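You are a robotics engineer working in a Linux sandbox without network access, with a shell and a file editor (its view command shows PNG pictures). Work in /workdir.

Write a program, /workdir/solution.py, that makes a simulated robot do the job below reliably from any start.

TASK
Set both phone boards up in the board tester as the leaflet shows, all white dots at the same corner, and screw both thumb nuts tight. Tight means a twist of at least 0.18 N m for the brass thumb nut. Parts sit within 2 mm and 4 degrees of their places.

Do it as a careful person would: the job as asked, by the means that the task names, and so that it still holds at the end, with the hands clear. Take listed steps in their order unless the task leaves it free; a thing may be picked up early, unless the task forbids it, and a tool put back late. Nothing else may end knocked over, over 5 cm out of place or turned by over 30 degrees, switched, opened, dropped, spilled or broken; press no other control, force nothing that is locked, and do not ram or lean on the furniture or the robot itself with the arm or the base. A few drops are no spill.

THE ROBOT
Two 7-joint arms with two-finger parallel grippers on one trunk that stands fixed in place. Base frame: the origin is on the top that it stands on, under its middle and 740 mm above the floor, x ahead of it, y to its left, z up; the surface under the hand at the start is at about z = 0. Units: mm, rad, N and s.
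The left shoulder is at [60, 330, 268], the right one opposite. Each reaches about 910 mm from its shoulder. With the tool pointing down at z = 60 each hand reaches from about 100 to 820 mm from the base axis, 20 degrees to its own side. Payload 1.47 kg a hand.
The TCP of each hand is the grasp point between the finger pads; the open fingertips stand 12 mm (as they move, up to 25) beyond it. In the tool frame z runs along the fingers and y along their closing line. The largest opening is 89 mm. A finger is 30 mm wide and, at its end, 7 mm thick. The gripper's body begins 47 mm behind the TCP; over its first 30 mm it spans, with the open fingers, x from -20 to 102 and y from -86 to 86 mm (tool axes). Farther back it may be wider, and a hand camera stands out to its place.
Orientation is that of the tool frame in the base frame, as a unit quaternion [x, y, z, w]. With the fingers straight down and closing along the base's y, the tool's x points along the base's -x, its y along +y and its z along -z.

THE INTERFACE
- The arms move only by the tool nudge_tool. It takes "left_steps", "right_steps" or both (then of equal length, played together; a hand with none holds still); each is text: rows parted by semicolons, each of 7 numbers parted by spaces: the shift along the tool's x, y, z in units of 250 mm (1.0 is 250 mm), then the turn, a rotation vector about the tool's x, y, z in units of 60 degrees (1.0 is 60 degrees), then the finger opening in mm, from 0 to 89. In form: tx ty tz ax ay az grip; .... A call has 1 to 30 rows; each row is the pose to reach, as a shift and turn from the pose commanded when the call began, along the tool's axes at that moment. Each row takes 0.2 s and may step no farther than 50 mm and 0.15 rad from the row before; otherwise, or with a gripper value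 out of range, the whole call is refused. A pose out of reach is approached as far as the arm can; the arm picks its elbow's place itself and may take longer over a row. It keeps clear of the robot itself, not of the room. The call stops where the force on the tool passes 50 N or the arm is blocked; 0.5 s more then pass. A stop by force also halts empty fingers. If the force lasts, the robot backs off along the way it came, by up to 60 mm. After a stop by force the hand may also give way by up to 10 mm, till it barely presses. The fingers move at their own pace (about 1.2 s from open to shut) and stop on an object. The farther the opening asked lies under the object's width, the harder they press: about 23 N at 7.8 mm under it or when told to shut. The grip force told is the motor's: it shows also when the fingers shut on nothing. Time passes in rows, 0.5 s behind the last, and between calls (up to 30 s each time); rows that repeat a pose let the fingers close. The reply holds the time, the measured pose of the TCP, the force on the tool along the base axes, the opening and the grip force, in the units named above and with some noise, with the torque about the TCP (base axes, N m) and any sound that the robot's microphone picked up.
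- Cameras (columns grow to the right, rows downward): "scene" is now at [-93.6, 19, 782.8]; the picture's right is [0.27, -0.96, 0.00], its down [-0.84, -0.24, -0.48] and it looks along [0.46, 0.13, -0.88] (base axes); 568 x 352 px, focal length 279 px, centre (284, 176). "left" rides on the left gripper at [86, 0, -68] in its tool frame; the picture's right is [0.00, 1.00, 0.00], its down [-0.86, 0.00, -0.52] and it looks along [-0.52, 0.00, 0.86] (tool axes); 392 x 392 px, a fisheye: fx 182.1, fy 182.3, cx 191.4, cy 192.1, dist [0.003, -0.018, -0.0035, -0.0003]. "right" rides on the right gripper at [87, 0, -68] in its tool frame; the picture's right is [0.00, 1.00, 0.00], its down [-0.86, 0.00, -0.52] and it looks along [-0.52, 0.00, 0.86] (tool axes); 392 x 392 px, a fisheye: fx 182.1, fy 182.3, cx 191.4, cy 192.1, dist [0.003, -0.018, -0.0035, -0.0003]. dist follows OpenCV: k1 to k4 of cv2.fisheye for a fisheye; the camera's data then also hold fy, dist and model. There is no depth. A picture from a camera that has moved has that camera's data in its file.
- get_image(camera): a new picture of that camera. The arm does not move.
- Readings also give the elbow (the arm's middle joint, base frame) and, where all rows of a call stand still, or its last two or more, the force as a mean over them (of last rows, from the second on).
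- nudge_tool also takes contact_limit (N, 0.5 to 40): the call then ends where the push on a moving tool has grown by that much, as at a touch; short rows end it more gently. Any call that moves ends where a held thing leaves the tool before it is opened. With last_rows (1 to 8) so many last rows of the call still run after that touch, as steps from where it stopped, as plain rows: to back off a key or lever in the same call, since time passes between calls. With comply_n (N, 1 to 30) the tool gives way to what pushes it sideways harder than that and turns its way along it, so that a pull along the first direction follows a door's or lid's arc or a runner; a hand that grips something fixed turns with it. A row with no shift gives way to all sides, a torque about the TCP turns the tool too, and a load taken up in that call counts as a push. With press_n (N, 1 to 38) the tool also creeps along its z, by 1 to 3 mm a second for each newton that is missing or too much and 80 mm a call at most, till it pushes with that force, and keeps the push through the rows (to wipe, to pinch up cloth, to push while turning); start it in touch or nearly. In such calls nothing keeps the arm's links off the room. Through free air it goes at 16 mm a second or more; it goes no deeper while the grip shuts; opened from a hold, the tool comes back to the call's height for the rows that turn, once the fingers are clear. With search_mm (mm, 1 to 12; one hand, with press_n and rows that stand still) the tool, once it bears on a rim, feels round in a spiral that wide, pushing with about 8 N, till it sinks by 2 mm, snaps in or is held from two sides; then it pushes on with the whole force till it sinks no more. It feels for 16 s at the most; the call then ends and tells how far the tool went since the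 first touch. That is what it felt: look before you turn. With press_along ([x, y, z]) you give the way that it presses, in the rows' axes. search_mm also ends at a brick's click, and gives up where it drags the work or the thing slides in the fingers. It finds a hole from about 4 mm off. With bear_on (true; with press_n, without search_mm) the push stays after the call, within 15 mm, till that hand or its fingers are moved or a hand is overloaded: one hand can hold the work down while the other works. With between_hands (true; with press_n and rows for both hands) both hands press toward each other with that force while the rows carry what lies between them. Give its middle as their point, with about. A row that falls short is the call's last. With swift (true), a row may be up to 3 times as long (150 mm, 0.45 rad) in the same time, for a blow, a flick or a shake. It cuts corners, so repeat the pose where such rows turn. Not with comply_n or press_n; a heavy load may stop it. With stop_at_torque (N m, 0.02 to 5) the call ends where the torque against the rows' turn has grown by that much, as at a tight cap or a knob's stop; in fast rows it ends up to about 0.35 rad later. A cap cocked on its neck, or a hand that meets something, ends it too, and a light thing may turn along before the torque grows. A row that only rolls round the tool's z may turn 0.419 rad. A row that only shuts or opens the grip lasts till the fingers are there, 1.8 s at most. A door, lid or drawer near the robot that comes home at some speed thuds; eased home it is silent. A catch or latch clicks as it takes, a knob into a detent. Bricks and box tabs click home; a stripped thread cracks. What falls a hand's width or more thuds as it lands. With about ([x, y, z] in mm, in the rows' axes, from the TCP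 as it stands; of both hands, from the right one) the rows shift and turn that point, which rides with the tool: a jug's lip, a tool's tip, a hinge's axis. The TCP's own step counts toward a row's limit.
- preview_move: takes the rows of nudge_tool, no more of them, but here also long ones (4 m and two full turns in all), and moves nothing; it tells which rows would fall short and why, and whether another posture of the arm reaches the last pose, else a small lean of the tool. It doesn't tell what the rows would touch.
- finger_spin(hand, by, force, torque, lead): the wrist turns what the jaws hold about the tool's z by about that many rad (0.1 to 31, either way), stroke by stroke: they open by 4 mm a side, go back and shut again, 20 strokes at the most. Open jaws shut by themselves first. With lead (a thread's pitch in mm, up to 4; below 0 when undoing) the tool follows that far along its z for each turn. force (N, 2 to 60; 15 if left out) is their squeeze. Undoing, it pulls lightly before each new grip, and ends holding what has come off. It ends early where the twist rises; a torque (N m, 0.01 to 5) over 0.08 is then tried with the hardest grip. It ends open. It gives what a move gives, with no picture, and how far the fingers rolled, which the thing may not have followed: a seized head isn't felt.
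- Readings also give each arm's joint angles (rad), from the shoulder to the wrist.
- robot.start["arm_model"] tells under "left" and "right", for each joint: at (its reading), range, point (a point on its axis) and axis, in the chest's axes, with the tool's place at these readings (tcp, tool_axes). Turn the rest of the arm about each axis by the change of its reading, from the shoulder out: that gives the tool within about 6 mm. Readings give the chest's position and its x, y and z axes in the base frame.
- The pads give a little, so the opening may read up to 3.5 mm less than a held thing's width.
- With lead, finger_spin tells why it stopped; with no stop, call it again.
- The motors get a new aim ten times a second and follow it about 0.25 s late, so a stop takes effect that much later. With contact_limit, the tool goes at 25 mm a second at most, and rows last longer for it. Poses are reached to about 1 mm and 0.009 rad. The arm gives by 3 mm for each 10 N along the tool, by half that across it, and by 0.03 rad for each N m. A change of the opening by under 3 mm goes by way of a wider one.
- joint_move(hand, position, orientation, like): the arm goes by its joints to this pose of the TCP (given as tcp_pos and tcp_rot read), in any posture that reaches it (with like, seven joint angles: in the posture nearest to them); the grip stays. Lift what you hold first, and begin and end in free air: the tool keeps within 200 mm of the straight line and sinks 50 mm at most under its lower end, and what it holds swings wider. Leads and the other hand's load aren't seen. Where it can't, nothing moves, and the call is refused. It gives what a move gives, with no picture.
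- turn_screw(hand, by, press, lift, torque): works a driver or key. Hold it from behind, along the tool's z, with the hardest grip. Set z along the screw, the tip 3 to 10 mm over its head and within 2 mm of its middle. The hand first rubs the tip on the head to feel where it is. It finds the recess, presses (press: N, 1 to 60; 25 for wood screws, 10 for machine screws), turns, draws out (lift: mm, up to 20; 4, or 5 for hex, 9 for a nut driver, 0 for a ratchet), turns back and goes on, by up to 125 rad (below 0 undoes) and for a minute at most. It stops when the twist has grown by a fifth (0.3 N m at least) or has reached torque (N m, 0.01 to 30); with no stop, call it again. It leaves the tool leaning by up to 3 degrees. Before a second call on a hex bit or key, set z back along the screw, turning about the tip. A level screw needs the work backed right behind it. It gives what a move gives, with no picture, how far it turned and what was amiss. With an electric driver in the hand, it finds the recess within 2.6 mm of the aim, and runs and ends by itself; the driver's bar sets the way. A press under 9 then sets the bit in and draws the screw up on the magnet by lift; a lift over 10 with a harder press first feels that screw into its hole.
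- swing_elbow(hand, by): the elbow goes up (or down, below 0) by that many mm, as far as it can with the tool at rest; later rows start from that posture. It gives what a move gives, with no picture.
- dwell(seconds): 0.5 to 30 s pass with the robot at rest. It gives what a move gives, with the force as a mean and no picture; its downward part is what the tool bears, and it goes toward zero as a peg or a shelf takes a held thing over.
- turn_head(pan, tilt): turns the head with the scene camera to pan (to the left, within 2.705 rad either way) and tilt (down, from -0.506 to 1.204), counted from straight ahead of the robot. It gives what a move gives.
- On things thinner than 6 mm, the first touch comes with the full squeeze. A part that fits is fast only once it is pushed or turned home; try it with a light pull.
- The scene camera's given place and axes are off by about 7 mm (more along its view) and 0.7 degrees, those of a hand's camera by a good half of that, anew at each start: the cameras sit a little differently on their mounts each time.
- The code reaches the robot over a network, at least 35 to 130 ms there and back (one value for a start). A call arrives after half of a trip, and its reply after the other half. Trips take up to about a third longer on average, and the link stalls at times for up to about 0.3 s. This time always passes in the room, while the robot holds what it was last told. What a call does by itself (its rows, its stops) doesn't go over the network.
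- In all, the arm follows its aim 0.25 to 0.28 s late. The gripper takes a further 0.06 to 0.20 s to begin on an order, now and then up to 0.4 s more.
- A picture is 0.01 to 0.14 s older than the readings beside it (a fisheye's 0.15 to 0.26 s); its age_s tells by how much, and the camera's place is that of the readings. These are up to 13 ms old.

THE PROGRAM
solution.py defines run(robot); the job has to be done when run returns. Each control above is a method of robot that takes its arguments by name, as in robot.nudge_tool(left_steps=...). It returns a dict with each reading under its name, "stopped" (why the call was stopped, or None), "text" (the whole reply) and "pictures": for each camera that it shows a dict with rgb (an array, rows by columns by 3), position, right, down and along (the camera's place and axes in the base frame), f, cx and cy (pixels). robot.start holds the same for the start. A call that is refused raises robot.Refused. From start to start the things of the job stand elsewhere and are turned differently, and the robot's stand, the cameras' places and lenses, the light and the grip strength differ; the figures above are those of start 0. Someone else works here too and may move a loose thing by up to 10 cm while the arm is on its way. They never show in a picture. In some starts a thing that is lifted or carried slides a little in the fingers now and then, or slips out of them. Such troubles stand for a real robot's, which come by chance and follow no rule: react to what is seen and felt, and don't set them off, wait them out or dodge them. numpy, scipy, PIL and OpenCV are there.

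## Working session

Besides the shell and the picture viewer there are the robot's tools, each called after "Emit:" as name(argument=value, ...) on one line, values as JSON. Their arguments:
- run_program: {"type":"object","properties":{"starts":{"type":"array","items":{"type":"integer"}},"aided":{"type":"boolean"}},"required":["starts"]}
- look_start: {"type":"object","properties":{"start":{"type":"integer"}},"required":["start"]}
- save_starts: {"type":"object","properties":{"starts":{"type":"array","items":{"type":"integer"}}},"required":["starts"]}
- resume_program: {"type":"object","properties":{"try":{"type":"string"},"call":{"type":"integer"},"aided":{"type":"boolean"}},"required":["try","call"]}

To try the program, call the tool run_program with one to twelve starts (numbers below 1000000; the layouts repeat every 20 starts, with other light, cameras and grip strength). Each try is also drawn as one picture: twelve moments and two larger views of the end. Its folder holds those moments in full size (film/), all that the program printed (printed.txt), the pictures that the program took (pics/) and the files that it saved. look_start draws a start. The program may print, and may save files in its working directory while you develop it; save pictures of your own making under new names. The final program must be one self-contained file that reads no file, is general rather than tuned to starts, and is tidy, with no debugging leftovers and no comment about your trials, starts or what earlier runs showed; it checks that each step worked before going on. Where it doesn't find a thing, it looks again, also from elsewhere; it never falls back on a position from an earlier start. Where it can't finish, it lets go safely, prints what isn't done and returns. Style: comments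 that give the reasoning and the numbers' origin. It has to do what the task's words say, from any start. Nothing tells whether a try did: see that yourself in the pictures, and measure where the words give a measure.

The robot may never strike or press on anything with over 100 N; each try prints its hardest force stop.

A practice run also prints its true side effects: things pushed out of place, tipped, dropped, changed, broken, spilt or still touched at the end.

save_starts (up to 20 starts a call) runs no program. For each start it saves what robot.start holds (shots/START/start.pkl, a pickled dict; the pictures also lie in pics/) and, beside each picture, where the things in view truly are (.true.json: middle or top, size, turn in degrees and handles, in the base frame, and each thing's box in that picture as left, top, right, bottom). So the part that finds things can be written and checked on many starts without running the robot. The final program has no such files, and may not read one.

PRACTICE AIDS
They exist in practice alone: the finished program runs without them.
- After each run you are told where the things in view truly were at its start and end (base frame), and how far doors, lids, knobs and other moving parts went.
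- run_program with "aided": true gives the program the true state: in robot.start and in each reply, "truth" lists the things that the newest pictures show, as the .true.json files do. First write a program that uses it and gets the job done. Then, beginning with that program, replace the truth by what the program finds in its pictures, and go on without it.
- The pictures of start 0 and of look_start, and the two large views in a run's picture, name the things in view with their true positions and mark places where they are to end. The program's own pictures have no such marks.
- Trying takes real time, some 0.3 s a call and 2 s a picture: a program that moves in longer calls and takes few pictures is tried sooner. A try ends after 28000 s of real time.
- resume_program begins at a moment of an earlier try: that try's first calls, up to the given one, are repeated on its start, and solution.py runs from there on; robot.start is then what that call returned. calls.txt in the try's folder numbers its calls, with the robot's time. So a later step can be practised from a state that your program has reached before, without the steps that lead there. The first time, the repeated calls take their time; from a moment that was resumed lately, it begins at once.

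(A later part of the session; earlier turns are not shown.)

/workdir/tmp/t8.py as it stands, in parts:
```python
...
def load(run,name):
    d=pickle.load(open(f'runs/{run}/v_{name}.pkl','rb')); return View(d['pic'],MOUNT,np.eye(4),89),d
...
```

```bash
cd /workdir && sed -n 1,360p src/d_job.py
```

```text
# ---------------------------------------------------------------------------- grips

LEVELS = (0.0, 9.0, 17.0)       # the mat, a wooden rest, and a riser on that
UPRIGHT = rad(25)               # a nut that is let go leaning less than this falls upright
# A leaning hand clears the table up to these leans; a positive lean raises the camera.
TAKING_LEANS = rad((-20, -10, 0, 15, 30))
SETTING_LEANS = (rad(-20), rad(62))


def grip_pose(tips, yaw, lean, width):
    """The tool's pose with its fingertips at this point."""
    return tool_pose(tips, yaw, (0, lean, 0)) @ pose((0, 0, -fingertip(width)))


def grips(shape):
    """(cost, tool pose in the part's frame) for each way to hold a part of the stack.

    A board is held in the middle, where its pocket's walls leave a gap, with the fingertips
    2.5 mm under it: the pads' ends would ride over its edge. They end 1 mm over a plate's
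    underside, so that the plate seats first. Off-centre and leaning grips are for a plate so
    near an arm's own foot that the wrist has no room over it."""
    if shape in BOARDS:
        return [(0, grip_pose((0, 0, -2.5), yaw, 0, shape.width)) for yaw in (0, np.pi)]
    return [(abs(x) / 8 + 11 * lean,
             grip_pose((x * np.cos(yaw), 0, 1 + 15 * np.sin(lean)), yaw, lean, shape.width))
            for yaw in (0, np.pi) for x in (0, -22, -44) for lean in rad((0, 15, 30, 45))]


def nut_grips(where):
    """(cost, tool pose) for each way to take a nut, the fingertips 4 mm past its head's middle.

    A nut that has tipped over is held across the way it leans, so that leaning the hand
    rights it. Its cost is the tilt that will be left once it is set down."""
    def across(yaw, lean):
        tips = apply(where, HEAD_MIDDLE * UP) + 4 * tool_pose((0, 0, 0), yaw, (0, lean, 0))[:3, 2]
        tips[2] = max(tips[2], 15 * abs(np.sin(lean)))      # a finger's corner is on the mat
        return grip_pose(tips, yaw, lean, NUT.width)

    tilt, heading = tilt_of(where), np.arctan2(where[1, 2], where[0, 2])
    if tilt < UPRIGHT:
        return [(0, across(yaw, 0)) for yaw in rad(np.arange(0, 360, 20))]
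    options = []
    for sign, yaw in ((1, heading), (-1, heading + np.pi)):
        for lean in TAKING_LEANS:
            needed = sign * tilt + lean
            left = abs(needed - np.clip(needed, *SETTING_LEANS))
            options.append((8 * left + 2 * abs(lean) + abs(needed), across(yaw, lean)))
    return options


def stood_up(nut):
    """The upright pose with the nut's head at the same place."""
    return level(apply(nut, HEAD_MIDDLE * UP) - HEAD_MIDDLE * UP, 0)


def viewpoint(arm, tool, where, shape):
    """The hovering pose, turned like this tool pose, that has the camera over the thing:
    from there its outline is a clean silhouette and the fingers hide little of it."""
    camera = apply(inv(where), (tool @ arm.mount)[:3, 3])[:2]
    limit = np.minimum(shape.outline.max(0), (50, 15))
    shift = where[:3, :2] @ (np.clip(camera, -limit, limit) - camera)
    return at_height(shifted(tool, shift), max(HOVER, tool[2, 3] + 25))


def hull(shape, where, margin=0.0):
    outline = shape.outline * (1 + margin / norm(shape.outline, axis=1, keepdims=True))
    return apply(where, [(x, y, z) for x, y in outline for z in (0, shape.top)])


def grounded(views, shape, where):
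    """Blur makes a height taken from apparent size err by a millimetre or so. A thing that
    lies flat within 2 mm of a level is taken to lie on it. Returns that pose, or None."""
    for z in LEVELS:
        if abs(where[2, 3] - z) < 2 and tilt_of(where) < 0.03:
            return fit_edges(views, shape, level((*where[:2, 3], z), yaw_of(where)), FLAT).where
    return None


def clutter(view, tool, width):
    """The share of the ground under the open fingers that shows neither mat nor wood."""
    tips = [(x, side * (width / 2 + y), fingertip(width))
            for x in (-14, 0, 14) for y in (8, 12, 16) for side in (1, -1)]
    colours = view.colours(view.project(apply(tool, tips)))
    return np.mean(np.maximum(likeness(colours, "mat"), likeness(colours, "wood")) < 0.4)


# ---------------------------------------------------------------------------- the job

BENCH = (70, 660, -380, 590)    # x and y limits of what the hands can work on
REACH = 700.0                   # from the shoulder, with the fingers down
SUPPORT = {LOCATING: BASE, SIGNAL: LOCATING, PIN: BASE, LOGIC: PIN, PRESSURE: BASE, NUT: BASE}
SETBACKS = 14                   # so many failed attempts in all, and the job is given up
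BOUTS = 7                       # a nut needs 40 to 45 rad, and a bout of turning gives 15 to 18
SPIN_TWIST = 1.3                # strokes of 2.6 rad from here keep the wrist in mid-range


class Job:
    def __init__(self, robot):
        self.robot = robot
        self.arms = [Arm(robot, "left"), Arm(robot, "right")]
        self.arm = None         # the one at work; the other is parked
        self.overviews = [arm.view(robot.start["pictures"][arm.side]) for arm in self.arms]
        self.leaflet = None
        self.tester = None
        self.last_seen = {}     # for each shape, where to look first
        self.homes = {}         # for each shape, where it can be put back
        self.in_hand = None     # the shape held and its pose in the tool frame
        self.failed = []        # tool poses at which a grasp came to nothing
        self.stacked = 0        # how many parts of the stack have been seen in place
        self.started = set()    # the posts (by their x) that have a nut on them
        # The second nut presses the stack together further, so the first is tried again.
        self.to_tighten = [-POST_X, POST_X, -POST_X]

    # ------------------------------------------------------------------------ the arms

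    def park(self, arm):
        rest = tool_pose((300, 480 * arm.sign, 280), -np.pi / 2 * arm.sign)
        if apart(arm.tool, rest) > 30:
            arm.travel(rest)

    def choose(self, options, arms=None):
        """Of options(arm), a list of (cost, tool poses), the cheapest that an arm can do. The
        left arm comes first; the right one serves for what lies beyond its reach."""
        if self.arm:
            self.arm.lift_elbow()
        for arm in arms or self.arms:
            ranked = []
            for cost, poses in options(arm):
                room = min(arm.clearance(item) for item in poses)
                if room < 6 or max(norm(item[:2, 3] - arm.shoulder) for item in poses) > REACH:
                    continue
                # A wrist near the end of its range drags the elbow down into a cramped posture.
                twist = max(abs(arm.twist(item)) for item in poses)
                turn = abs(arm.twist(poses[0]) - arm.twist(arm.tool))
                failures = sum(close(poses[0], item, 8, 0.2) for item in self.failed)
                ranked.append((cost + max(30 - room, 0) / 4 + 3 * max(twist - 1.9, 0) + turn / 4
                               + 5 * failures, poses))
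            if ranked and arm is not self.arm:
                self.park(self.arms[arm is self.arms[0]])
                self.arm = arm
            for _, poses in sorted(ranked, key=lambda item: item[0]):
                if all(arm.route(item) for item in poses):
                    return poses
        raise Setback("no hand can get there")

    def look_at(self, shape, where, z=HOVER, turn=None, leans=(0, 20, 40), arms=None):
        """A view of a thing from above, with the wrist turned as near to turn as may be."""
        def options(arm):
            for twist in np.arange(-2.4, 2.5, 0.3):
                wanted = arm.twist(arm.tool) if turn is None else turn * arm.sign
                for lean in rad(leans):
                    tool = tool_pose(where[:3, 3], arm.bearing(where) + twist, (0, lean, 0))
                    yield (3 * abs(twist - wanted) + 6 * lean,
                           [at_height(viewpoint(arm, tool, where, shape), z)])
        station, = self.choose(options, arms)
        self.arm.travel(station)
        return self.arm.look()

    # ------------------------------------------------------------------------ finding

    def locate_leaflet(self):
        score, where = max((find_leaflet(view) for view in self.overviews),
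                           key=lambda item: item[0])
        if score < 0.3:
            raise Unfinished("the leaflet was not found, so the hands cannot keep clear of it")
        self.leaflet = where
        for arm in self.arms:
            arm.leaflet = where

    def allowed(self, places):
        """On the bench, and not where the leaflet's drawings or an arm's foot would show."""
        x, y, _ = np.moveaxis(apply(inv(self.leaflet), places), -1, 0)
        feet = np.min([norm(places[..., :2] - arm.shoulder, axis=-1) for arm in self.arms], axis=0)
        return (~((x > -5) & (np.abs(y) < LEAFLET_HALF + 15 + x)) & (feet > 85)
                & (places[..., 0] > BENCH[0]) & (places[..., 0] < BENCH[1])
                & (places[..., 1] > BENCH[2]) & (places[..., 1] < BENCH[3]))

    def spot(self, view, shape, area, z):
        """Scored sightings in a view, leaving out a nut that is on its post already."""
        if shape is NUT:
            for post in self.started:
                view.hide(hull(NUT, self.tester @ pose((post, 0, NUT.seat)), 6))
        return [item for item in spot(view, shape, area, z, self.allowed) if item[0] > 0.25]

    def survey(self, turn):
        """New overviews of the bench, from four places high over it."""
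        self.overviews = []
        for place in ((250, -130), (440, -80), (430, 280), (230, 130)):
            try:
                self.overviews.append(self.look_at(NUT, level((*place, 0), 0), 260, turn,
                                                   leans=(20, 40), arms=[self.arm or self.arms[0]]))
            except Setback:
                continue

    def sightings(self, shape):
        """Places where a thing may lie, likeliest first. When those are used up, the bench
        is surveyed again, and then once more with the hand turned."""
        if shape in self.last_seen:
            yield self.last_seen[shape]
        for turn in (None, -0.8, 0.8):
            if turn:
                self.survey(turn)
            found = [item for view in self.overviews for item in self.spot(view, shape, BENCH, 20)]
            tried = []
            for _, where in sorted(found, key=lambda item: -item[0]):
                if len(tried) < 2 and all(apart(where, other) > 50 for other in tried):
                    tried.append(where)
                    yield where

    def examine(self, view, shape, near):
        """Measure a thing that is expected near a pose but may have been moved by 100 mm.
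        It lies on the mat, on its rest or on the tester."""
        x, y, z = near[:3, 3]
        for height in (0,) if shape is BASE else sorted((0, 17, 35), key=lambda h: abs(h - z)):
            found = self.spot(view, shape, (x - 140, x + 140, y - 140, y + 140), height + shape.top)
            for _, rough in sorted(found, key=lambda item: apart(item[1], near)):
                if shape is NUT:
                    return rough
                fit = measure(view, shape, rough)
                if fit.good:
                    where = grounded([view], shape, fit.where)
                    return fit.where if where is None else where
        raise Setback(f"the {shape.name} is not where it was seen")

    def find_tester(self):
        for where in self.sightings(BASE):
            try:
                view = self.look_at(BASE, where, 200, 1.8, (10, 25), self.arm and [self.arm])
                self.tester = self.last_seen[BASE] = at_height(self.examine(view, BASE, where), 0)
                return view
            except Setback:
                continue
        raise Unfinished("the tester was not found")

    def calibrate(self):
        """Find the camera's true place on the hand from views of the tester from all round."""
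        views = [self.find_tester()]
        views += [self.look_at(BASE, self.tester, HOVER, turn, (10, 25), [self.arm])
                  for turn in (1.8, 0, -1.8)]
        fit = fit_edges(views, BASE, self.tester, FLAT, (8, 5, 3, 2, 1.5, 1.5), calibrate=True)
        if fit.quality < 0.78:
            raise Setback("the views of the tester do not agree")
        self.arm.correction = self.arm.correction @ fit.correction
        self.arm.calibrated = True
        self.tester = self.last_seen[BASE] = fit.where

    def measure_stack(self, view, shape):
        """The tester's pose, taken from what this shape is to rest on or be guided by. Also
        tells whether the tester stood where the view was aimed."""
        expected = self.tester
        fit = fit_edges([view], BASE, expected, ANY_HEIGHT)
        if not fit.good or fit.quality < 0.75:
            try:
                fit = fit_edges([view], BASE, self.examine(view, BASE, expected), ANY_HEIGHT)
            except Setback:
                self.find_tester()
                return self.tester, False
        self.tester = self.last_seen[BASE] = at_height(fit.where, 0)
        if not close(self.tester, expected, 15, 0.15):
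            return self.tester, False
        support = SUPPORT[shape]
        if support is not BASE:
            fit = fit_edges([view], support, fit.where @ pose(support.seat * UP), FLAT)
        if not fit.good:
            raise Setback(f"the {support.name} could not be measured")
        return fit.where @ pose(-support.seat * UP), True

    def inspect(self, shape):
        """Look at the tester from above. Returns the view and the tester's pose."""
        def options(arm):
            for _, grip in grips(SIGNAL):
                tool = self.tester @ pose(shape.seat * UP) @ grip
                yield 0, [viewpoint(arm, tool, self.tester, BASE)]

        for _ in range(3):
            self.arm.travel(*self.choose(options, [self.arm]))
            view = self.arm.look()
            stack, steady = self.measure_stack(view, shape)
            if steady:
                return view, stack
        raise Setback("the tester does not keep its place")

    # ------------------------------------------------------------------------ handling

    def take(self, shape, where, tool):
        arm = self.arm
        arm.grip(shape.width + 14)
        arm.approach(shifted(tool, 12 * UP))
        self.failed.append(tool)
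        if not arm.feel(tool):
            arm.settle(tool, 0.8)
        elif arm.tool[2, 3] > tool[2, 3] + 4:   # fingers that land just short still get a hold
            raise Setback(f"the fingers met something on the way to the {shape.name}")
        arm.grip(shape.width - 8)
        if not arm.holds(shape.width):
            raise Setback(f"the fingers did not close on the {shape.name}")
        self.failed.pop()
        self.in_hand = shape, inv(arm.tool) @ where
        arm.rise()
        if not arm.holds(shape.width):
            raise Setback(f"the {shape.name} slipped out of the fingers")

    def set_down(self, tool):
        """Lower what is held till it touches, at most 4 mm under this pose, and let it go."""
        self.arm.travel(at_height(tool, max(HOVER, tool[2, 3])))
        self.arm.approach(shifted(tool, 12 * UP), 3)
        self.arm.feel(shifted(tool, -4 * UP))
        self.let_go()

    def let_go(self):
        shape, held = self.in_hand
        self.last_seen[shape] = self.arm.tool @ held
        self.arm.grip(shape.width + 10)
        self.in_hand = None
        self.arm.rise(max(HOVER, self.arm.tool[2, 3] + 20))
        self.arm.grip(OPEN)

    def aim(self, place):
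        """Carry the held thing to the tester and measure both in one picture, so that the
        camera's errors mostly cancel. Returns the tool pose that sets it at this place."""
        arm = self.arm
        shape, held = self.in_hand
        for _ in range(3):
            arm.travel(viewpoint(arm, self.tester @ place @ inv(held), self.tester, SUPPORT[shape]))
            view = arm.look()
            fit = measure_held(view, shape, view.tool @ held)
            if not arm.holds(shape.width) or fit.quality < 0.7:
                raise Setback(f"the {shape.name} is not in the hand as it should be")
            held = inv(view.tool) @ fit.where
            self.in_hand = shape, held
            view.hide(hull(shape, fit.where))
            stack, steady = self.measure_stack(view, shape)
            if steady:
                target = stack @ place @ inv(held)
                arm.move(line(arm.tool, at_height(target, arm.tool[2, 3])))
                return target
        raise Setback("the tester does not keep its place")

    def recover(self):
        """Empty the hand and bring it up, whatever went wrong. What is still held goes back
        to where it came from; what has dropped is looked for under the hand."""
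        arm = self.arm
        if self.in_hand:
            shape, held = self.in_hand
            if arm.holds(shape.width):
                arm.rise()
                return self.set_down(self.homes[shape] @ inv(held))
            self.last_seen[shape] = level((*arm.tool[:2, 3], 0), yaw_of(arm.tool @ held))
            self.in_hand = None
        if arm:
            arm.grip(arm.gap + 12)
            arm.rise()
            arm.grip(OPEN)

    # ------------------------------------------------------------------------ the stack

    def close_in(self, shape):
        """Find a part and hover over it with a grip that serves at the tester too. Returns
        the part's pose and the tool's pose for that grip."""
```

```bash
cd /workdir && sed -n 361,700p src/d_job.py
```

```text
        def options(arm):
            for cost, grip in grips(shape):
                take, put = where @ grip, self.tester @ pose(shape.seat * UP) @ grip
                yield cost, [take, viewpoint(arm, take, where, shape),
                             put, viewpoint(arm, put, self.tester, SUPPORT[shape])]

        for where in self.sightings(shape):
            try:
                measured = False
                for _ in range(5):
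                    take, station, _, _ = self.choose(options)
                    if not self.arm.calibrated:
                        self.calibrate()
                        measured = False
                    elif measured and close(self.arm.tool, station, 25, 0.25):
                        return where, take
                    else:
                        self.arm.travel(station)
                        where = self.last_seen[shape] = self.examine(self.arm.look(), shape, where)
                        measured = True
            except Setback:
                continue
        raise Unfinished(f"the {shape.name} was not found within reach")

    def put_board(self, shape):
        """The fingertips land on the plate, or on the pocket's 3 mm walls, with the board
        just over the pocket; let go there, it slips in between the walls."""
        arm = self.arm
        target = self.aim(pose(shape.seat * UP))
        arm.approach(shifted(target, 9 * UP))
        arm.feel(shifted(target, 1.5 * UP))
        if arm.tool[2, 3] > target[2, 3] + 7.5:
            raise Setback(f"the {shape.name} met something over its pocket")
        arm.settle(at_height(target, arm.tool[2, 3]), 0.5)
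        self.let_go()

    def put_plate(self, shape):
        """The holes catch the posts' pointed ends within 1 mm. That is about as well as the
        arm can be aimed, so a plate that lands on the ends is felt home."""
        arm = self.arm
        target = self.aim(pose(shape.seat * UP))
        arm.approach(shifted(target, (POST_TOP + 2 - shape.seat) * UP))
        for _ in range(3):
            arm.feel(at_height(arm.tool, target[2, 3] - 3))
            if arm.tool[2, 3] < target[2, 3] + 7:
                return self.let_go()
            arm.search()
        raise Setback(f"the {shape.name} does not go onto the posts")

    def sits(self, shape):
        """Tell whether a part lies in its place; coax a board that lies just beside it."""
        for coaxed in range(4):
            view, stack = self.inspect(shape)
            seat = stack @ pose(shape.seat * UP)
            fit = fit_edges([view], shape, seat, FLAT)
            if shape not in BOARDS:
                return (fit.quality > 0.75 and close(fit.where, seat, 1.6, rad(2))
                        and dot_contrast(view, shape, fit.where) > 0.08)
            # The pocket leaves a board about 0.6 mm of play; farther off it rides on a wall.
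            if fit.quality > 0.8 and close(fit.where, seat, 0.9 if coaxed else 0.7, rad(1.5)):
                return True
            where = self.last_seen[shape] = self.examine(view, shape, seat)
            if apart(where, seat) > 25 or abs(yaw_of(inv(seat) @ where)) > rad(20) or coaxed == 3:
                return False
            self.coax(where, seat)

    def coax(self, where, goal):
        """Slide a board under the shut fingertips, which grip it better than the ground does.
        They go 1 mm farther than needed; in a pocket the far wall stops the board."""
        arm = self.arm
        turn = np.pi * (where[:3, 0] @ arm.tool[:3, 0] < 0)
        start, end = (grip_pose(apply(item, 2.7 * UP), yaw_of(item) + turn, 0, 0)
                      for item in (where, goal))
        way = (goal[:3, 3] - where[:3, 3]) * (1, 1, 0) / (apart(goal, where) + 1e-6)
        arm.grip(4)
        arm.travel(at_height(start, HOVER))
        arm.approach(shifted(start, 12 * UP))
        arm.feel(shifted(start, -3 * UP))
        end = at_height(shifted(end, way), arm.tool[2, 3])
        arm.play([arm.tool] * 3 + line(arm.tool, end, stride=0.5) + [end], press_n=3)
        arm.rise()
        arm.grip(OPEN)

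    def stack_next(self):
        shape = STACK[self.stacked]
        where, tool = self.close_in(shape)
        self.homes.setdefault(shape, where)
        on_tester = apart(where, self.tester) < 30
        if on_tester:
            if self.sits(shape):
                self.stacked += 1
                return
            where, tool = self.close_in(shape)
        self.take(shape, where, tool)
        if on_tester and shape not in BOARDS and self.stacked:
            # A plate that stands off its seat most likely has a board lying askew under it.
            self.stacked -= 1
            raise Setback(f"the {shape.name} has to come off again")
        if shape in BOARDS:
            self.put_board(shape)
        else:
            self.put_plate(shape)
        if not self.sits(shape):
            raise Setback(f"the {shape.name} is not in its place")
        self.stacked += 1

    # ------------------------------------------------------------------------ the nuts

    def measure_nut(self, near):
        """A loose nut's pose, from one view from above and one from the side."""
        near = stood_up(near)
        for _ in range(4):
            above = self.look_at(NUT, near, leans=(0, 20))
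            if not self.arm.calibrated:
                self.calibrate()
                continue
            near, before = self.examine(above, NUT, near), near
            if apart(near, before) < 20:
                break
        else:
            raise Setback("the thumb nut does not keep its place")
        yaw = yaw_and_lean(above.tool)[0]
        self.arm.travel(*self.choose(lambda arm: [
            (abs(turn), [tool_pose((*near[:2, 3], HOVER - 10), yaw + turn)])
            for turn in np.arange(-3, 3.1, 0.5)], [self.arm]))
        views = [above, self.arm.look()]
        where, misfit = fit_nut(views, apply(near, HEAD_MIDDLE * UP))
        # The edges of its top tell best whether it stands upright. Those of a nut that stands
        # on its head fit almost as well, but they put its foot 6 mm under the ground.
        fit = fit_edges(views, NUT, stood_up(where), ANY_HEIGHT)
        flat = grounded(views, NUT, fit.where)
        if fit.quality > 0.85 and flat is not None:
            return flat, views
        if misfit > 0.08:
            raise Setback("the two views of the thumb nut do not agree")
        if tilt_of(where) < UPRIGHT:
            where = fit.where if fit.good else stood_up(where)
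        return where, views

    def free_spot(self, views, near):
        """A patch of bare mat where a leaning hand has room, not far from here."""
        x, y = near[:2, 3]
        bare = False
        for view in views:
            places, image, seen = view.plan((x - 250, x + 250, y - 250, y + 250), 0, 4.0)
            bare = bare | (seen & (likeness(image, "mat") > 0.3))
        bare = cv2.medianBlur((bare & self.allowed(places)).astype(np.uint8), 3)
        room = cv2.distanceTransform(bare, cv2.DIST_L2, 3) * 4.0

        def beyond(point, distance):
            return np.maximum(distance - norm(places[..., :2] - point, axis=2), 0)

        # The hand reaches about 130 mm sideways at the height of the posts and the leaflet.
        score = (np.minimum(room, 50) - norm(places - near[:3, 3], axis=2) / 25
                 - beyond(self.tester[:2, 3], 200) / 3 - beyond((0, 0), 280) / 3
                 - np.maximum(apply(inv(self.leaflet), places)[..., 0] + 130, 0) / 3)
        score[(room < 25) | (beyond(self.arm.shoulder, REACH - 60) == 0)] = -np.inf
        cell = np.unravel_index(np.argmax(score), score.shape)
        if np.isinf(score[cell]):
            raise Setback("no free spot to stand the thumb nut on")
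        return places[cell]

    def right_nut(self, place):
        """Set the held nut down here, as nearly upright as the hand can lean."""
        held = self.in_hand[1]
        needed = np.arctan2(held[0, 2], -held[2, 2])

        def options(arm):
            for lean in np.clip(needed, *SETTING_LEANS) * np.array([1, 0.75, 0.5, 0]):
                for yaw in rad(np.arange(0, 360, 20)):
                    tool = tool_pose((0, 0, 0), yaw, (0, lean, 0))
                    lowest = min(apply(tool, finger_corners(NUT.width, 1))[:, 2].min(),
                                 hull(NUT, tool @ held)[:, 2].min())
                    middle = apply(tool @ held, HEAD_MIDDLE * UP)
                    yield 15 * abs(needed - lean), [shifted(tool, place - (*middle[:2], lowest))]
        self.set_down(*self.choose(options, [self.arm]))

    def fetch_nut(self):
        """Take a loose nut. Returns False if it had tipped over and has been stood up."""
        for near in self.sightings(NUT):
            try:
                where, views = self.measure_nut(near)
                tool, = self.choose(lambda arm: [
                    (cost + 10 * clutter(views[0], tool, NUT.width), [tool])
                    for cost, tool in nut_grips(where)], [self.arm])
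                break
            except Setback:
                continue
        else:
            raise Unfinished("no loose thumb nut was found within reach")
        upright = tilt_of(where) < UPRIGHT
        if upright:
            where = level(where[:3, 3], yaw_of(tool))
        place = None if upright else self.free_spot(views, where)
        self.homes[NUT] = self.last_seen[NUT] = where
        self.arm.travel(at_height(tool, HOVER - 10))
        self.take(NUT, where, tool)
        for view in self.overviews:
            view.hide(hull(NUT, where, 12))
        if not upright:
            self.right_nut(place)
        return upright

    def over_post(self, post):
        """A nut's place on a post, turned so that a hand that holds it can begin a stroke."""
        def options(arm):
            for twist in np.arange(-2.4, 2.5, 0.3):
                yaw = arm.bearing(seat) + twist
                tool = grip_pose(apply(seat, (HUB_HEIGHT + 2) * UP), yaw, 0, NUT.width)
                yield (3 * abs(twist - SPIN_TWIST),
                       [tool, viewpoint(arm, tool, self.tester, BASE)])

        seat = self.tester @ pose((post, 0, NUT.seat))
        tool, _ = self.choose(options, [self.arm])
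        return level((post, 0, NUT.seat), yaw_of(inv(self.tester) @ tool))

    def put_nut(self, post):
        """A nut that has found the post's end sinks 6 mm, to where the thread begins."""
        arm = self.arm
        target = self.aim(self.over_post(post))
        arm.approach(shifted(target, (POST_TOP + 2 - NUT.seat) * UP))
        for _ in range(2):
            arm.feel(at_height(arm.tool, target[2, 3]))
            arm.search()
            if not arm.holds(NUT.width):
                break
            if (arm.tool @ self.in_hand[1])[2, 3] < POST_TOP - 3.5:
                self.in_hand = None
                self.started.add(post)
                del self.last_seen[NUT]
                return
        raise Setback("the thumb nut does not go onto its post")

    def inspect_nut(self, post):
        """Look at a nut on its post. Returns how far it stands over its seat, and the tool's
        pose for turning it."""
        arm = self.arm
        grip = self.over_post(post) @ grip_pose((0, 0, HUB_HEIGHT + 2), 0, 0, NUT.width)
        arm.rise()
        arm.grip(OPEN)
        for _ in range(3):
            arm.travel(viewpoint(arm, self.tester @ grip, self.tester, BASE))
            view = arm.look()
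            stack, steady = self.measure_stack(view, NUT)
            if steady:
                break
        else:
            raise Setback("the tester does not keep its place")
        seat = stack @ pose((post, 0, NUT.seat))
        fit = best_fit(view, NUT, [shifted(seat, z * UP) for z in (0, 3, 6)], ON_POST)
        if fit.quality < 0.55:
            self.started.discard(post)
            raise Setback("the thumb nut is not on its post")
        return fit.where[2, 3] - seat[2, 3], stack @ grip

    def reach_for_nut(self, tool):
        """Bring the open fingers round a nut that is on its post."""
        arm = self.arm
        arm.grip(NUT.width + 12)
        arm.move(line(arm.tool, at_height(tool, arm.tool[2, 3])))
        arm.approach(tool)
        if arm.tool[2, 3] > tool[2, 3] + 3:
            raise Setback("the fingers met something on the way to the thumb nut")
        arm.settle(tool, 0.8)

    def tighten_next(self):
        """The hand sinks a little too fast as it turns, so it is set anew for each bout."""
        post = self.to_tighten[0]
        if post in self.started:
            self.reach_for_nut(self.inspect_nut(post)[1])
        elif any(self.fetch_nut() for _ in range(5)):
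            self.put_nut(post)
        else:
            raise Setback("the thumb nut does not stay upright")
        for _ in range(BOUTS):
            tight = self.arm.spin()
            height, tool = self.inspect_nut(post)
            if tight and height < 2:
                self.to_tighten.pop(0)
                return
            self.reach_for_nut(tool)
            if tight:
                self.arm.spin(-2 * np.pi)
                raise Setback("the thumb nut jams before it is down")
        raise Setback("the thumb nut does not come tight")

    # ------------------------------------------------------------------------ the whole

    def step(self):
        """Do the next thing that is to be done."""
        if self.leaflet is None:
            self.locate_leaflet()
        elif not (self.arm and self.arm.calibrated):
            self.calibrate()
        elif self.stacked < len(STACK):
            self.stack_next()
        else:
            self.tighten_next()

    def work(self):
        setbacks, trouble = 0, False
        while self.to_tighten:
            try:
                if trouble:
                    self.recover()
                trouble = False
                self.step()
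            except (Setback, self.robot.Refused) as reason:
                setbacks, trouble = setbacks + 1, True
                if setbacks == SETBACKS:
                    raise Unfinished(f"too many attempts failed, the last as {reason}") from reason
                print(f"Trying again: {reason}")

    def stand_clear(self):
        """Leave the hand empty and high over the work."""
        try:
            self.recover()
        except (Setback, self.robot.Refused):
            # What cannot be taken back to its place is set down right under the hand.
            self.arm.feel(at_height(self.arm.tool, 0))
            self.arm.grip(self.arm.gap + 12)
        if self.arm:
            self.arm.play(line(self.arm.tool, at_height(self.arm.tool, 220), stride=20))

    def left_to_do(self):
        parts = [f"the {shape.name} is not in place" for shape in STACK[self.stacked:]]
        return "; ".join([*parts, f"thumb nuts not made sure of: {len(set(self.to_tighten))}"])


def run(robot):
    job = Job(robot)
    try:
        job.work()
        print("Both boards are set up in the tester and both thumb nuts are tight.")
    except Unfinished as reason:
        print(f"Not finished, as {reason}. Not done: {job.left_to_do()}.")
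    finally:
        job.stand_clear()
```

```bash
cd /workdir && cat src/dev.py; cat tmp/sum.sh; cat tmp/lib.py; ls tmp runs; cat tmp/e5.py
```

```text
# ---- dev hooks
import pickle, time, os, traceback
np.set_printoptions(precision=2, suppress=True, linewidth=170)
DEV = dict(n=0, truth={}, t=0.0, t0=time.time(), robot=None)
def desc(T): return '[%.2f %.2f %.2f] yaw %.2f tilt %.1f' % (*T[:3, 3], np.degrees(yaw_of(T)), np.degrees(tilt_of(T)))
def tdesc(T):
    y, l = yaw_and_lean(T)
    return '[%.1f %.1f %.1f] yaw %.1f lean %s' % (*T[:3, 3], np.degrees(y), np.degrees(l[:2]).round(1))
def log(*a): print('%6.1f' % DEV['t'], *a, flush=True)
class Spy:
    def __init__(s, r): s.r = r; s.start = r.start; s.Refused = r.Refused; s.calls = 0
    def __getattr__(s, name):
        f = getattr(s.r, name)
        def g(**kw):
            rep = f(**kw); s.calls += 1
            DEV['t'] = rep.get('t', DEV['t'])
            if name == 'get_image' and rep.get('truth'): DEV['truth'] = rep['truth']
            if name == 'swing_elbow':
                h = kw['hand']; log('#%d' % s.calls, 'ELBOW', rep[h + '_elbow'], rep[h + '_tcp_pos'], rep[h + '_joint angles'], rep['stopped'])
            elif name in ('finger_spin', 'joint_move'):
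                log('#%d' % s.calls, name, kw, '\n      ' + ' | '.join(l for l in rep['text'].split('\n') if not l.startswith(('chest', 'head', 'right' if kw['hand'] == 'left' else 'left'))))
            elif name == 'nudge_tool':
                extra = [l for l in rep['text'].split('\n') if not l.startswith(('chest', 'head', 'right', 'left', 't:'))]
                if extra and not (len(extra) == 1 and 'changed by as much' in extra[0]): log('#%d' % s.calls, 'TEXT', extra)
            elif name == 'preview_move' and 'every row' not in rep['text']:
                log('   preview:', rep['text'][:230].replace('\n', ' '))
            return rep
        return g
_look = Arm.look
def look(self):
    v = _look(self); DEV['n'] += 1; v.n = DEV['n']
    pickle.dump(dict(pic=v.lens, mount=self.mount, correction=self.correction, gap=self.gap, truth=DEV['truth']), open('v_%03d.pkl' % v.n, 'wb'))
    log('#%d' % self.robot.calls, 'look', v.n, self.side, tdesc(v.tool), 'j7 %.0f' % np.degrees(self.reading('joint angles')[6]), 'elbow z %.0f' % self.reading('elbow')[2])
    return v
Arm.look = look
_feel = Arm.feel
def feel(self, end, *a, **k):
    start = self.tool; r = _feel(self, end, *a, **k)
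    log('#%d' % self.robot.calls, '  feel from', start[:3, 3] - end[:3, 3], 'TOUCH' if r else 'free', 'miss', self.tool[:3, 3] - end[:3, 3], 'rot', np.degrees(turn_of(self.tool @ inv(end))), 'z %.1f' % self.tool[2, 3], 'F', self.reading('wrist_force'), 'gap', self.gap)
    return r
Arm.feel = feel
_approach = Arm.approach
def approach(self, end, *a):
    c = self.robot.calls; _approach(self, end, *a)
    log('#%d' % self.robot.calls, '  approach in %d calls' % (self.robot.calls - c), 'miss', self.tool[:3, 3] - end[:3, 3], 'rot', np.degrees(turn_of(self.tool @ inv(end))))
Arm.approach = approach
_grip = Arm.grip
def grip(self, o):
    _grip(self, o); log('  grip %.1f' % o, 'gap', self.gap, 'force', self.reading('finger_force'), 'F', self.reading('wrist_force'), 'z %.1f' % self.tool[2, 3])
Arm.grip = grip
def truth_of(shape, near):
    c = [t for t in DEV['truth'] or [] if shape.name in t['name']]
    if not c: return ''
    t = min(c, key=lambda t: norm(np.array(t['centre'][:2]) - near[:2, 3]))
    return 'TRUE %s yaw %s tilt %s z %s' % (t['centre'][:2], t['yaw'], t['tilt'], t['foot_top_z'])
_depth = [0]
def logged(name):
    f = globals()[name]
    def g(*a, **k):
        _depth[0] += 1
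        try: r = f(*a, **k)
        finally: _depth[0] -= 1
        if _depth[0] == 0:
            sh = a[1] if isinstance(a[1], Shape) else NUT
            if isinstance(r, Fit):
                log('  ', name, sh.name, desc(r.where), 'q %.2f n %d' % (r.quality, r.count), truth_of(sh, r.where), ('corr %s %s' % (r.correction[:3, 3], np.degrees(turn_of(r.correction)))) if k.get('calibrate') else '')
            elif name == 'spot':
                log('  ', name, sh.name, ['%.2f %s' % (sc, w[:2, 3]) for sc, w in r])
            elif name == 'fit_nut':
                log('  ', name, desc(r[0]), 'axis', r[0][:3, 2], 'misfit %.4f' % r[1], truth_of(NUT, r[0]))
        return r
    globals()[name] = g
for _n in ('fit_edges', 'measure', 'spot', 'fit_nut', 'measure_held'):
    if _n in globals(): logged(_n)
_settle = Arm.settle
def settle(self, end, *a):
    c = self.robot.calls; _settle(self, end, *a)
    log('  settle in %d calls' % (self.robot.calls - c), 'miss', self.tool[:3, 3] - end[:3, 3])
Arm.settle = settle
_measure_held = measure_held
def measure_held(view, shape, expected):
    f = _measure_held(view, shape, expected); log('SLIDE', shape.name, desc(inv(expected) @ f.where), 'q %.2f' % f.quality); return f
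_inspect = Job.inspect
_best_fit = best_fit
def best_fit(view, shape, starts, spread):
    _depth[0] += 1; f = _best_fit(view, shape, starts, spread); _depth[0] -= 1
    if _depth[0] == 0: log('   best_fit', shape.name, desc(f.where), 'q %.2f' % f.quality)
    return f
def inspect(self, shape):
    view, stack = _inspect(self, shape); seat = stack @ pose(shape.seat * UP)
    if shape is not NUT:
        _depth[0] += 1; f = fit_edges([view], shape, seat, FLAT); _depth[0] -= 1
        log('OFF', shape.name, desc(inv(seat) @ f.where), 'q %.2f' % f.quality, 'dot %.2f' % dot_contrast(view, shape, f.where) if shape.dot else '', truth_of(shape, seat))
    return view, stack
Job.inspect = inspect
def traced(name):
    f = getattr(Job, name)
    def g(self, *a, **k):
        log('>>', name, *[x.name if isinstance(x, Shape) else x if np.ndim(x) == 0 and not isinstance(x, (View, list)) else '' for x in a if not isinstance(x, list)])
        r = f(self, *a, **k)
        if name in ('free_spot', 'sits', 'fetch_nut'): log('<<', name, r)
        if name == 'inspect_nut': log('<< nut height %.2f' % r[0], truth_of(NUT, r[1]))
        return r
    setattr(Job, name, g)
for _n in ('survey', 'calibrate', 'take', 'set_down', 'recover', 'coax', 'sits', 'right_nut', 'free_spot', 'fetch_nut', 'put_nut', 'inspect_nut', 'reach_for_nut', 'park'): traced(_n)
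_setback = Setback.__init__
def setback(self, *a): _setback(self, *a); log('SETBACK', *a)
Setback.__init__ = setback
_run = run
def run(robot):
    spy = Spy(robot)
    try: (experiment if 'experiment' in globals() else _run)(spy)
    except Exception: print(traceback.format_exc())
    log('END real %.0f s, calls %d, looks %d' % (time.time() - DEV['t0'], spy.calls, DEV['n']))
    print('\n' * 3 + '.' * 2400)
#!/bin/sh
# short account of a run
for d in runs/$1*; do echo "== $d"; grep -E "SETBACK|OFF |<< nut|finger_spin|strokes:|END|Traceback|Error|Not finished|Both boards|>> (coax|survey|right_nut|set_down|calibrate)|TEXT" $d/printed.txt | sed -E 's/^ +t: .*(fingers rolled.*)/        \1/; s/\{.hand.: //; s/TRUE/T/' | cut -c1-${2:-170}; done
import pickle, json, sys, time, glob
exec(open('/workdir/src/a_head.py').read()+open('/workdir/src/b_vision.py').read())
np.set_printoptions(precision=2,suppress=True,linewidth=170)
L=json.load(open('/workdir/tmp/layouts.json'))
MOUNT=np.eye(4); MOUNT[:3,:3]=np.array([[0,1,0],[-0.8567,0,-0.5157],[-0.5157,0,0.8567]]).T; MOUNT[:3,3]=[86,0,-68]
def mont(ims, cols):
    ims=list(ims); rows=[]
    while len(ims)%cols: ims.append(np.zeros_like(ims[0]))
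    for i in range(0,len(ims),cols): rows.append(np.hstack(ims[i:i+cols]))
    return np.vstack(rows)
def desc(T): return '[%.2f %.2f %.2f] yaw %.2f tilt %.1f'%(*T[:3,3],np.degrees(yaw_of(T)),np.degrees(tilt_of(T)))
def loadv(run,n):
    d=pickle.load(open(glob.glob(f'/workdir/runs/{run}*/v_{n:03d}.pkl')[0],'rb'))
    v=View(d['pic'],d['mount'],d['correction'],d['gap']); v.truth=d.get('truth'); return v
def crop(v,c=None,half=100,size=640):
    c=np.array([191,170.]) if c is None else v.project(np.array(c,float))
    s=size/2/half; M=np.array([[s,0,size/2-c[0]*s],[0,s,size/2-c[1]*s]])
    return cv2.warpAffine(v.lens['rgb'][...,::-1].copy(),M,(size,size),flags=cv2.INTER_CUBIC)
runs:
002_start0
003_start0
004_start0
005_start0
006_start17
006_start5
007_start0
008_start0
009_start0
010_start0
011_start0
012_start0
012_start1
013_start0
013_start1
014_start17
014_start5
015_start2
015_start7
016_start17
016_start7

tmp:
a.png
b.png
col.py
d_job_old.py
e1.py
e2.py
e3.py
e4.py
e5.py
fit0.pkl
fit0.py
held.py
kin.py
layouts.json
lib.py
m0.png
m1.png
mont.py
o1.py
sum.sh
sv.py
t1.py
t10.py
t11.py
t12.py
t13.py
t14.py
t15.py
t16.py
t17.py
t18.py
t19.py
t2.py
t20.py
t21.py
t22.py
t3.py
t4.py
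t5.py
t6.py
t7.py
t8.py
t9.py
view.py
x1.py
def experiment(robot):
    # nuts only: right the tipped ones, then drop each a few times and fetch it again
    job=Job(robot); job.locate_leaflet(); job.calibrate(); log('leaflet',desc(job.leaflet))
    n=0
    for k in range(9):
        try:
            if job.fetch_nut():
                n+=1; a=job.arm
                if n==1:    # put the first one out of the way, on the tester's base
                    job.aim(job.over_post(48)); job.set_down(job.tester@job.over_post(48)@pose((0,0,6))@inv(job.in_hand[1])); job.started.add(48); del job.last_seen[NUT]
                else:
                    a.travel(tool_pose((300,-40,100),yaw_of(a.tool))); a.opening=40; a.play(line(a.tool,shifted(a.tool,(30,0,0)),stride=10)); raise Setback('dropped on purpose')
        except Setback:
            job.recover()
```

```bash
cd /workdir && python3 -c "
import json
L=json.load(open('tmp/layouts.json'))
print(type(L), len(L))
k=list(L)[0] if isinstance(L,dict) else 0
print(json.dumps(L[k])[:4500])
"; ls runs/016_start17 | head -30; ls runs/016_start17/film
```

```text
<class 'dict'> 20
{"tester base": [256.0, 22.0, 29.0, 85.0], "locating plate": [370.0, 289.0, 22.0, -103.0], "signal board": [489.0, -83.0, 19.0, -101.0], "pin plate": [453.0, 270.0, 22.0, -103.0], "logic board": [418.0, -69.0, 19.0, -101.0], "pressure plate": [287.0, 308.0, 21.0, -103.0], "nut0": [241.0, -213.0, 8.0, -54.0], "nut1": [493.0, -173.0, 17.0, -91.0], "board rest": [448.0, -103.0, 9.0, -101.0], "plate rest": [370.0, 289.0, 9.0, -103.0], "board tester leaflet": [659.0, 14.0, 133.0, -88.0]}
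calls.txt
film
film.png
pics
printed.txt
solution.py
v_001.pkl
v_002.pkl
v_003.pkl
v_004.pkl
v_005.pkl
v_006.pkl
v_007.pkl
v_008.pkl
v_009.pkl
v_010.pkl
v_011.pkl
v_012.pkl
v_013.pkl
v_014.pkl
v_015.pkl
v_016.pkl
v_017.pkl
v_018.pkl
v_019.pkl
v_020.pkl
v_021.pkl
v_022.pkl
v_023.pkl
v_024.pkl
00_0s.png
01_41s.png
02_73s.png
03_96s.png
04_138s.png
05_191s.png
06_270s.png
07_374s.png
08_519s.png
09_620s.png
10_726s.png
11_812s.png
```

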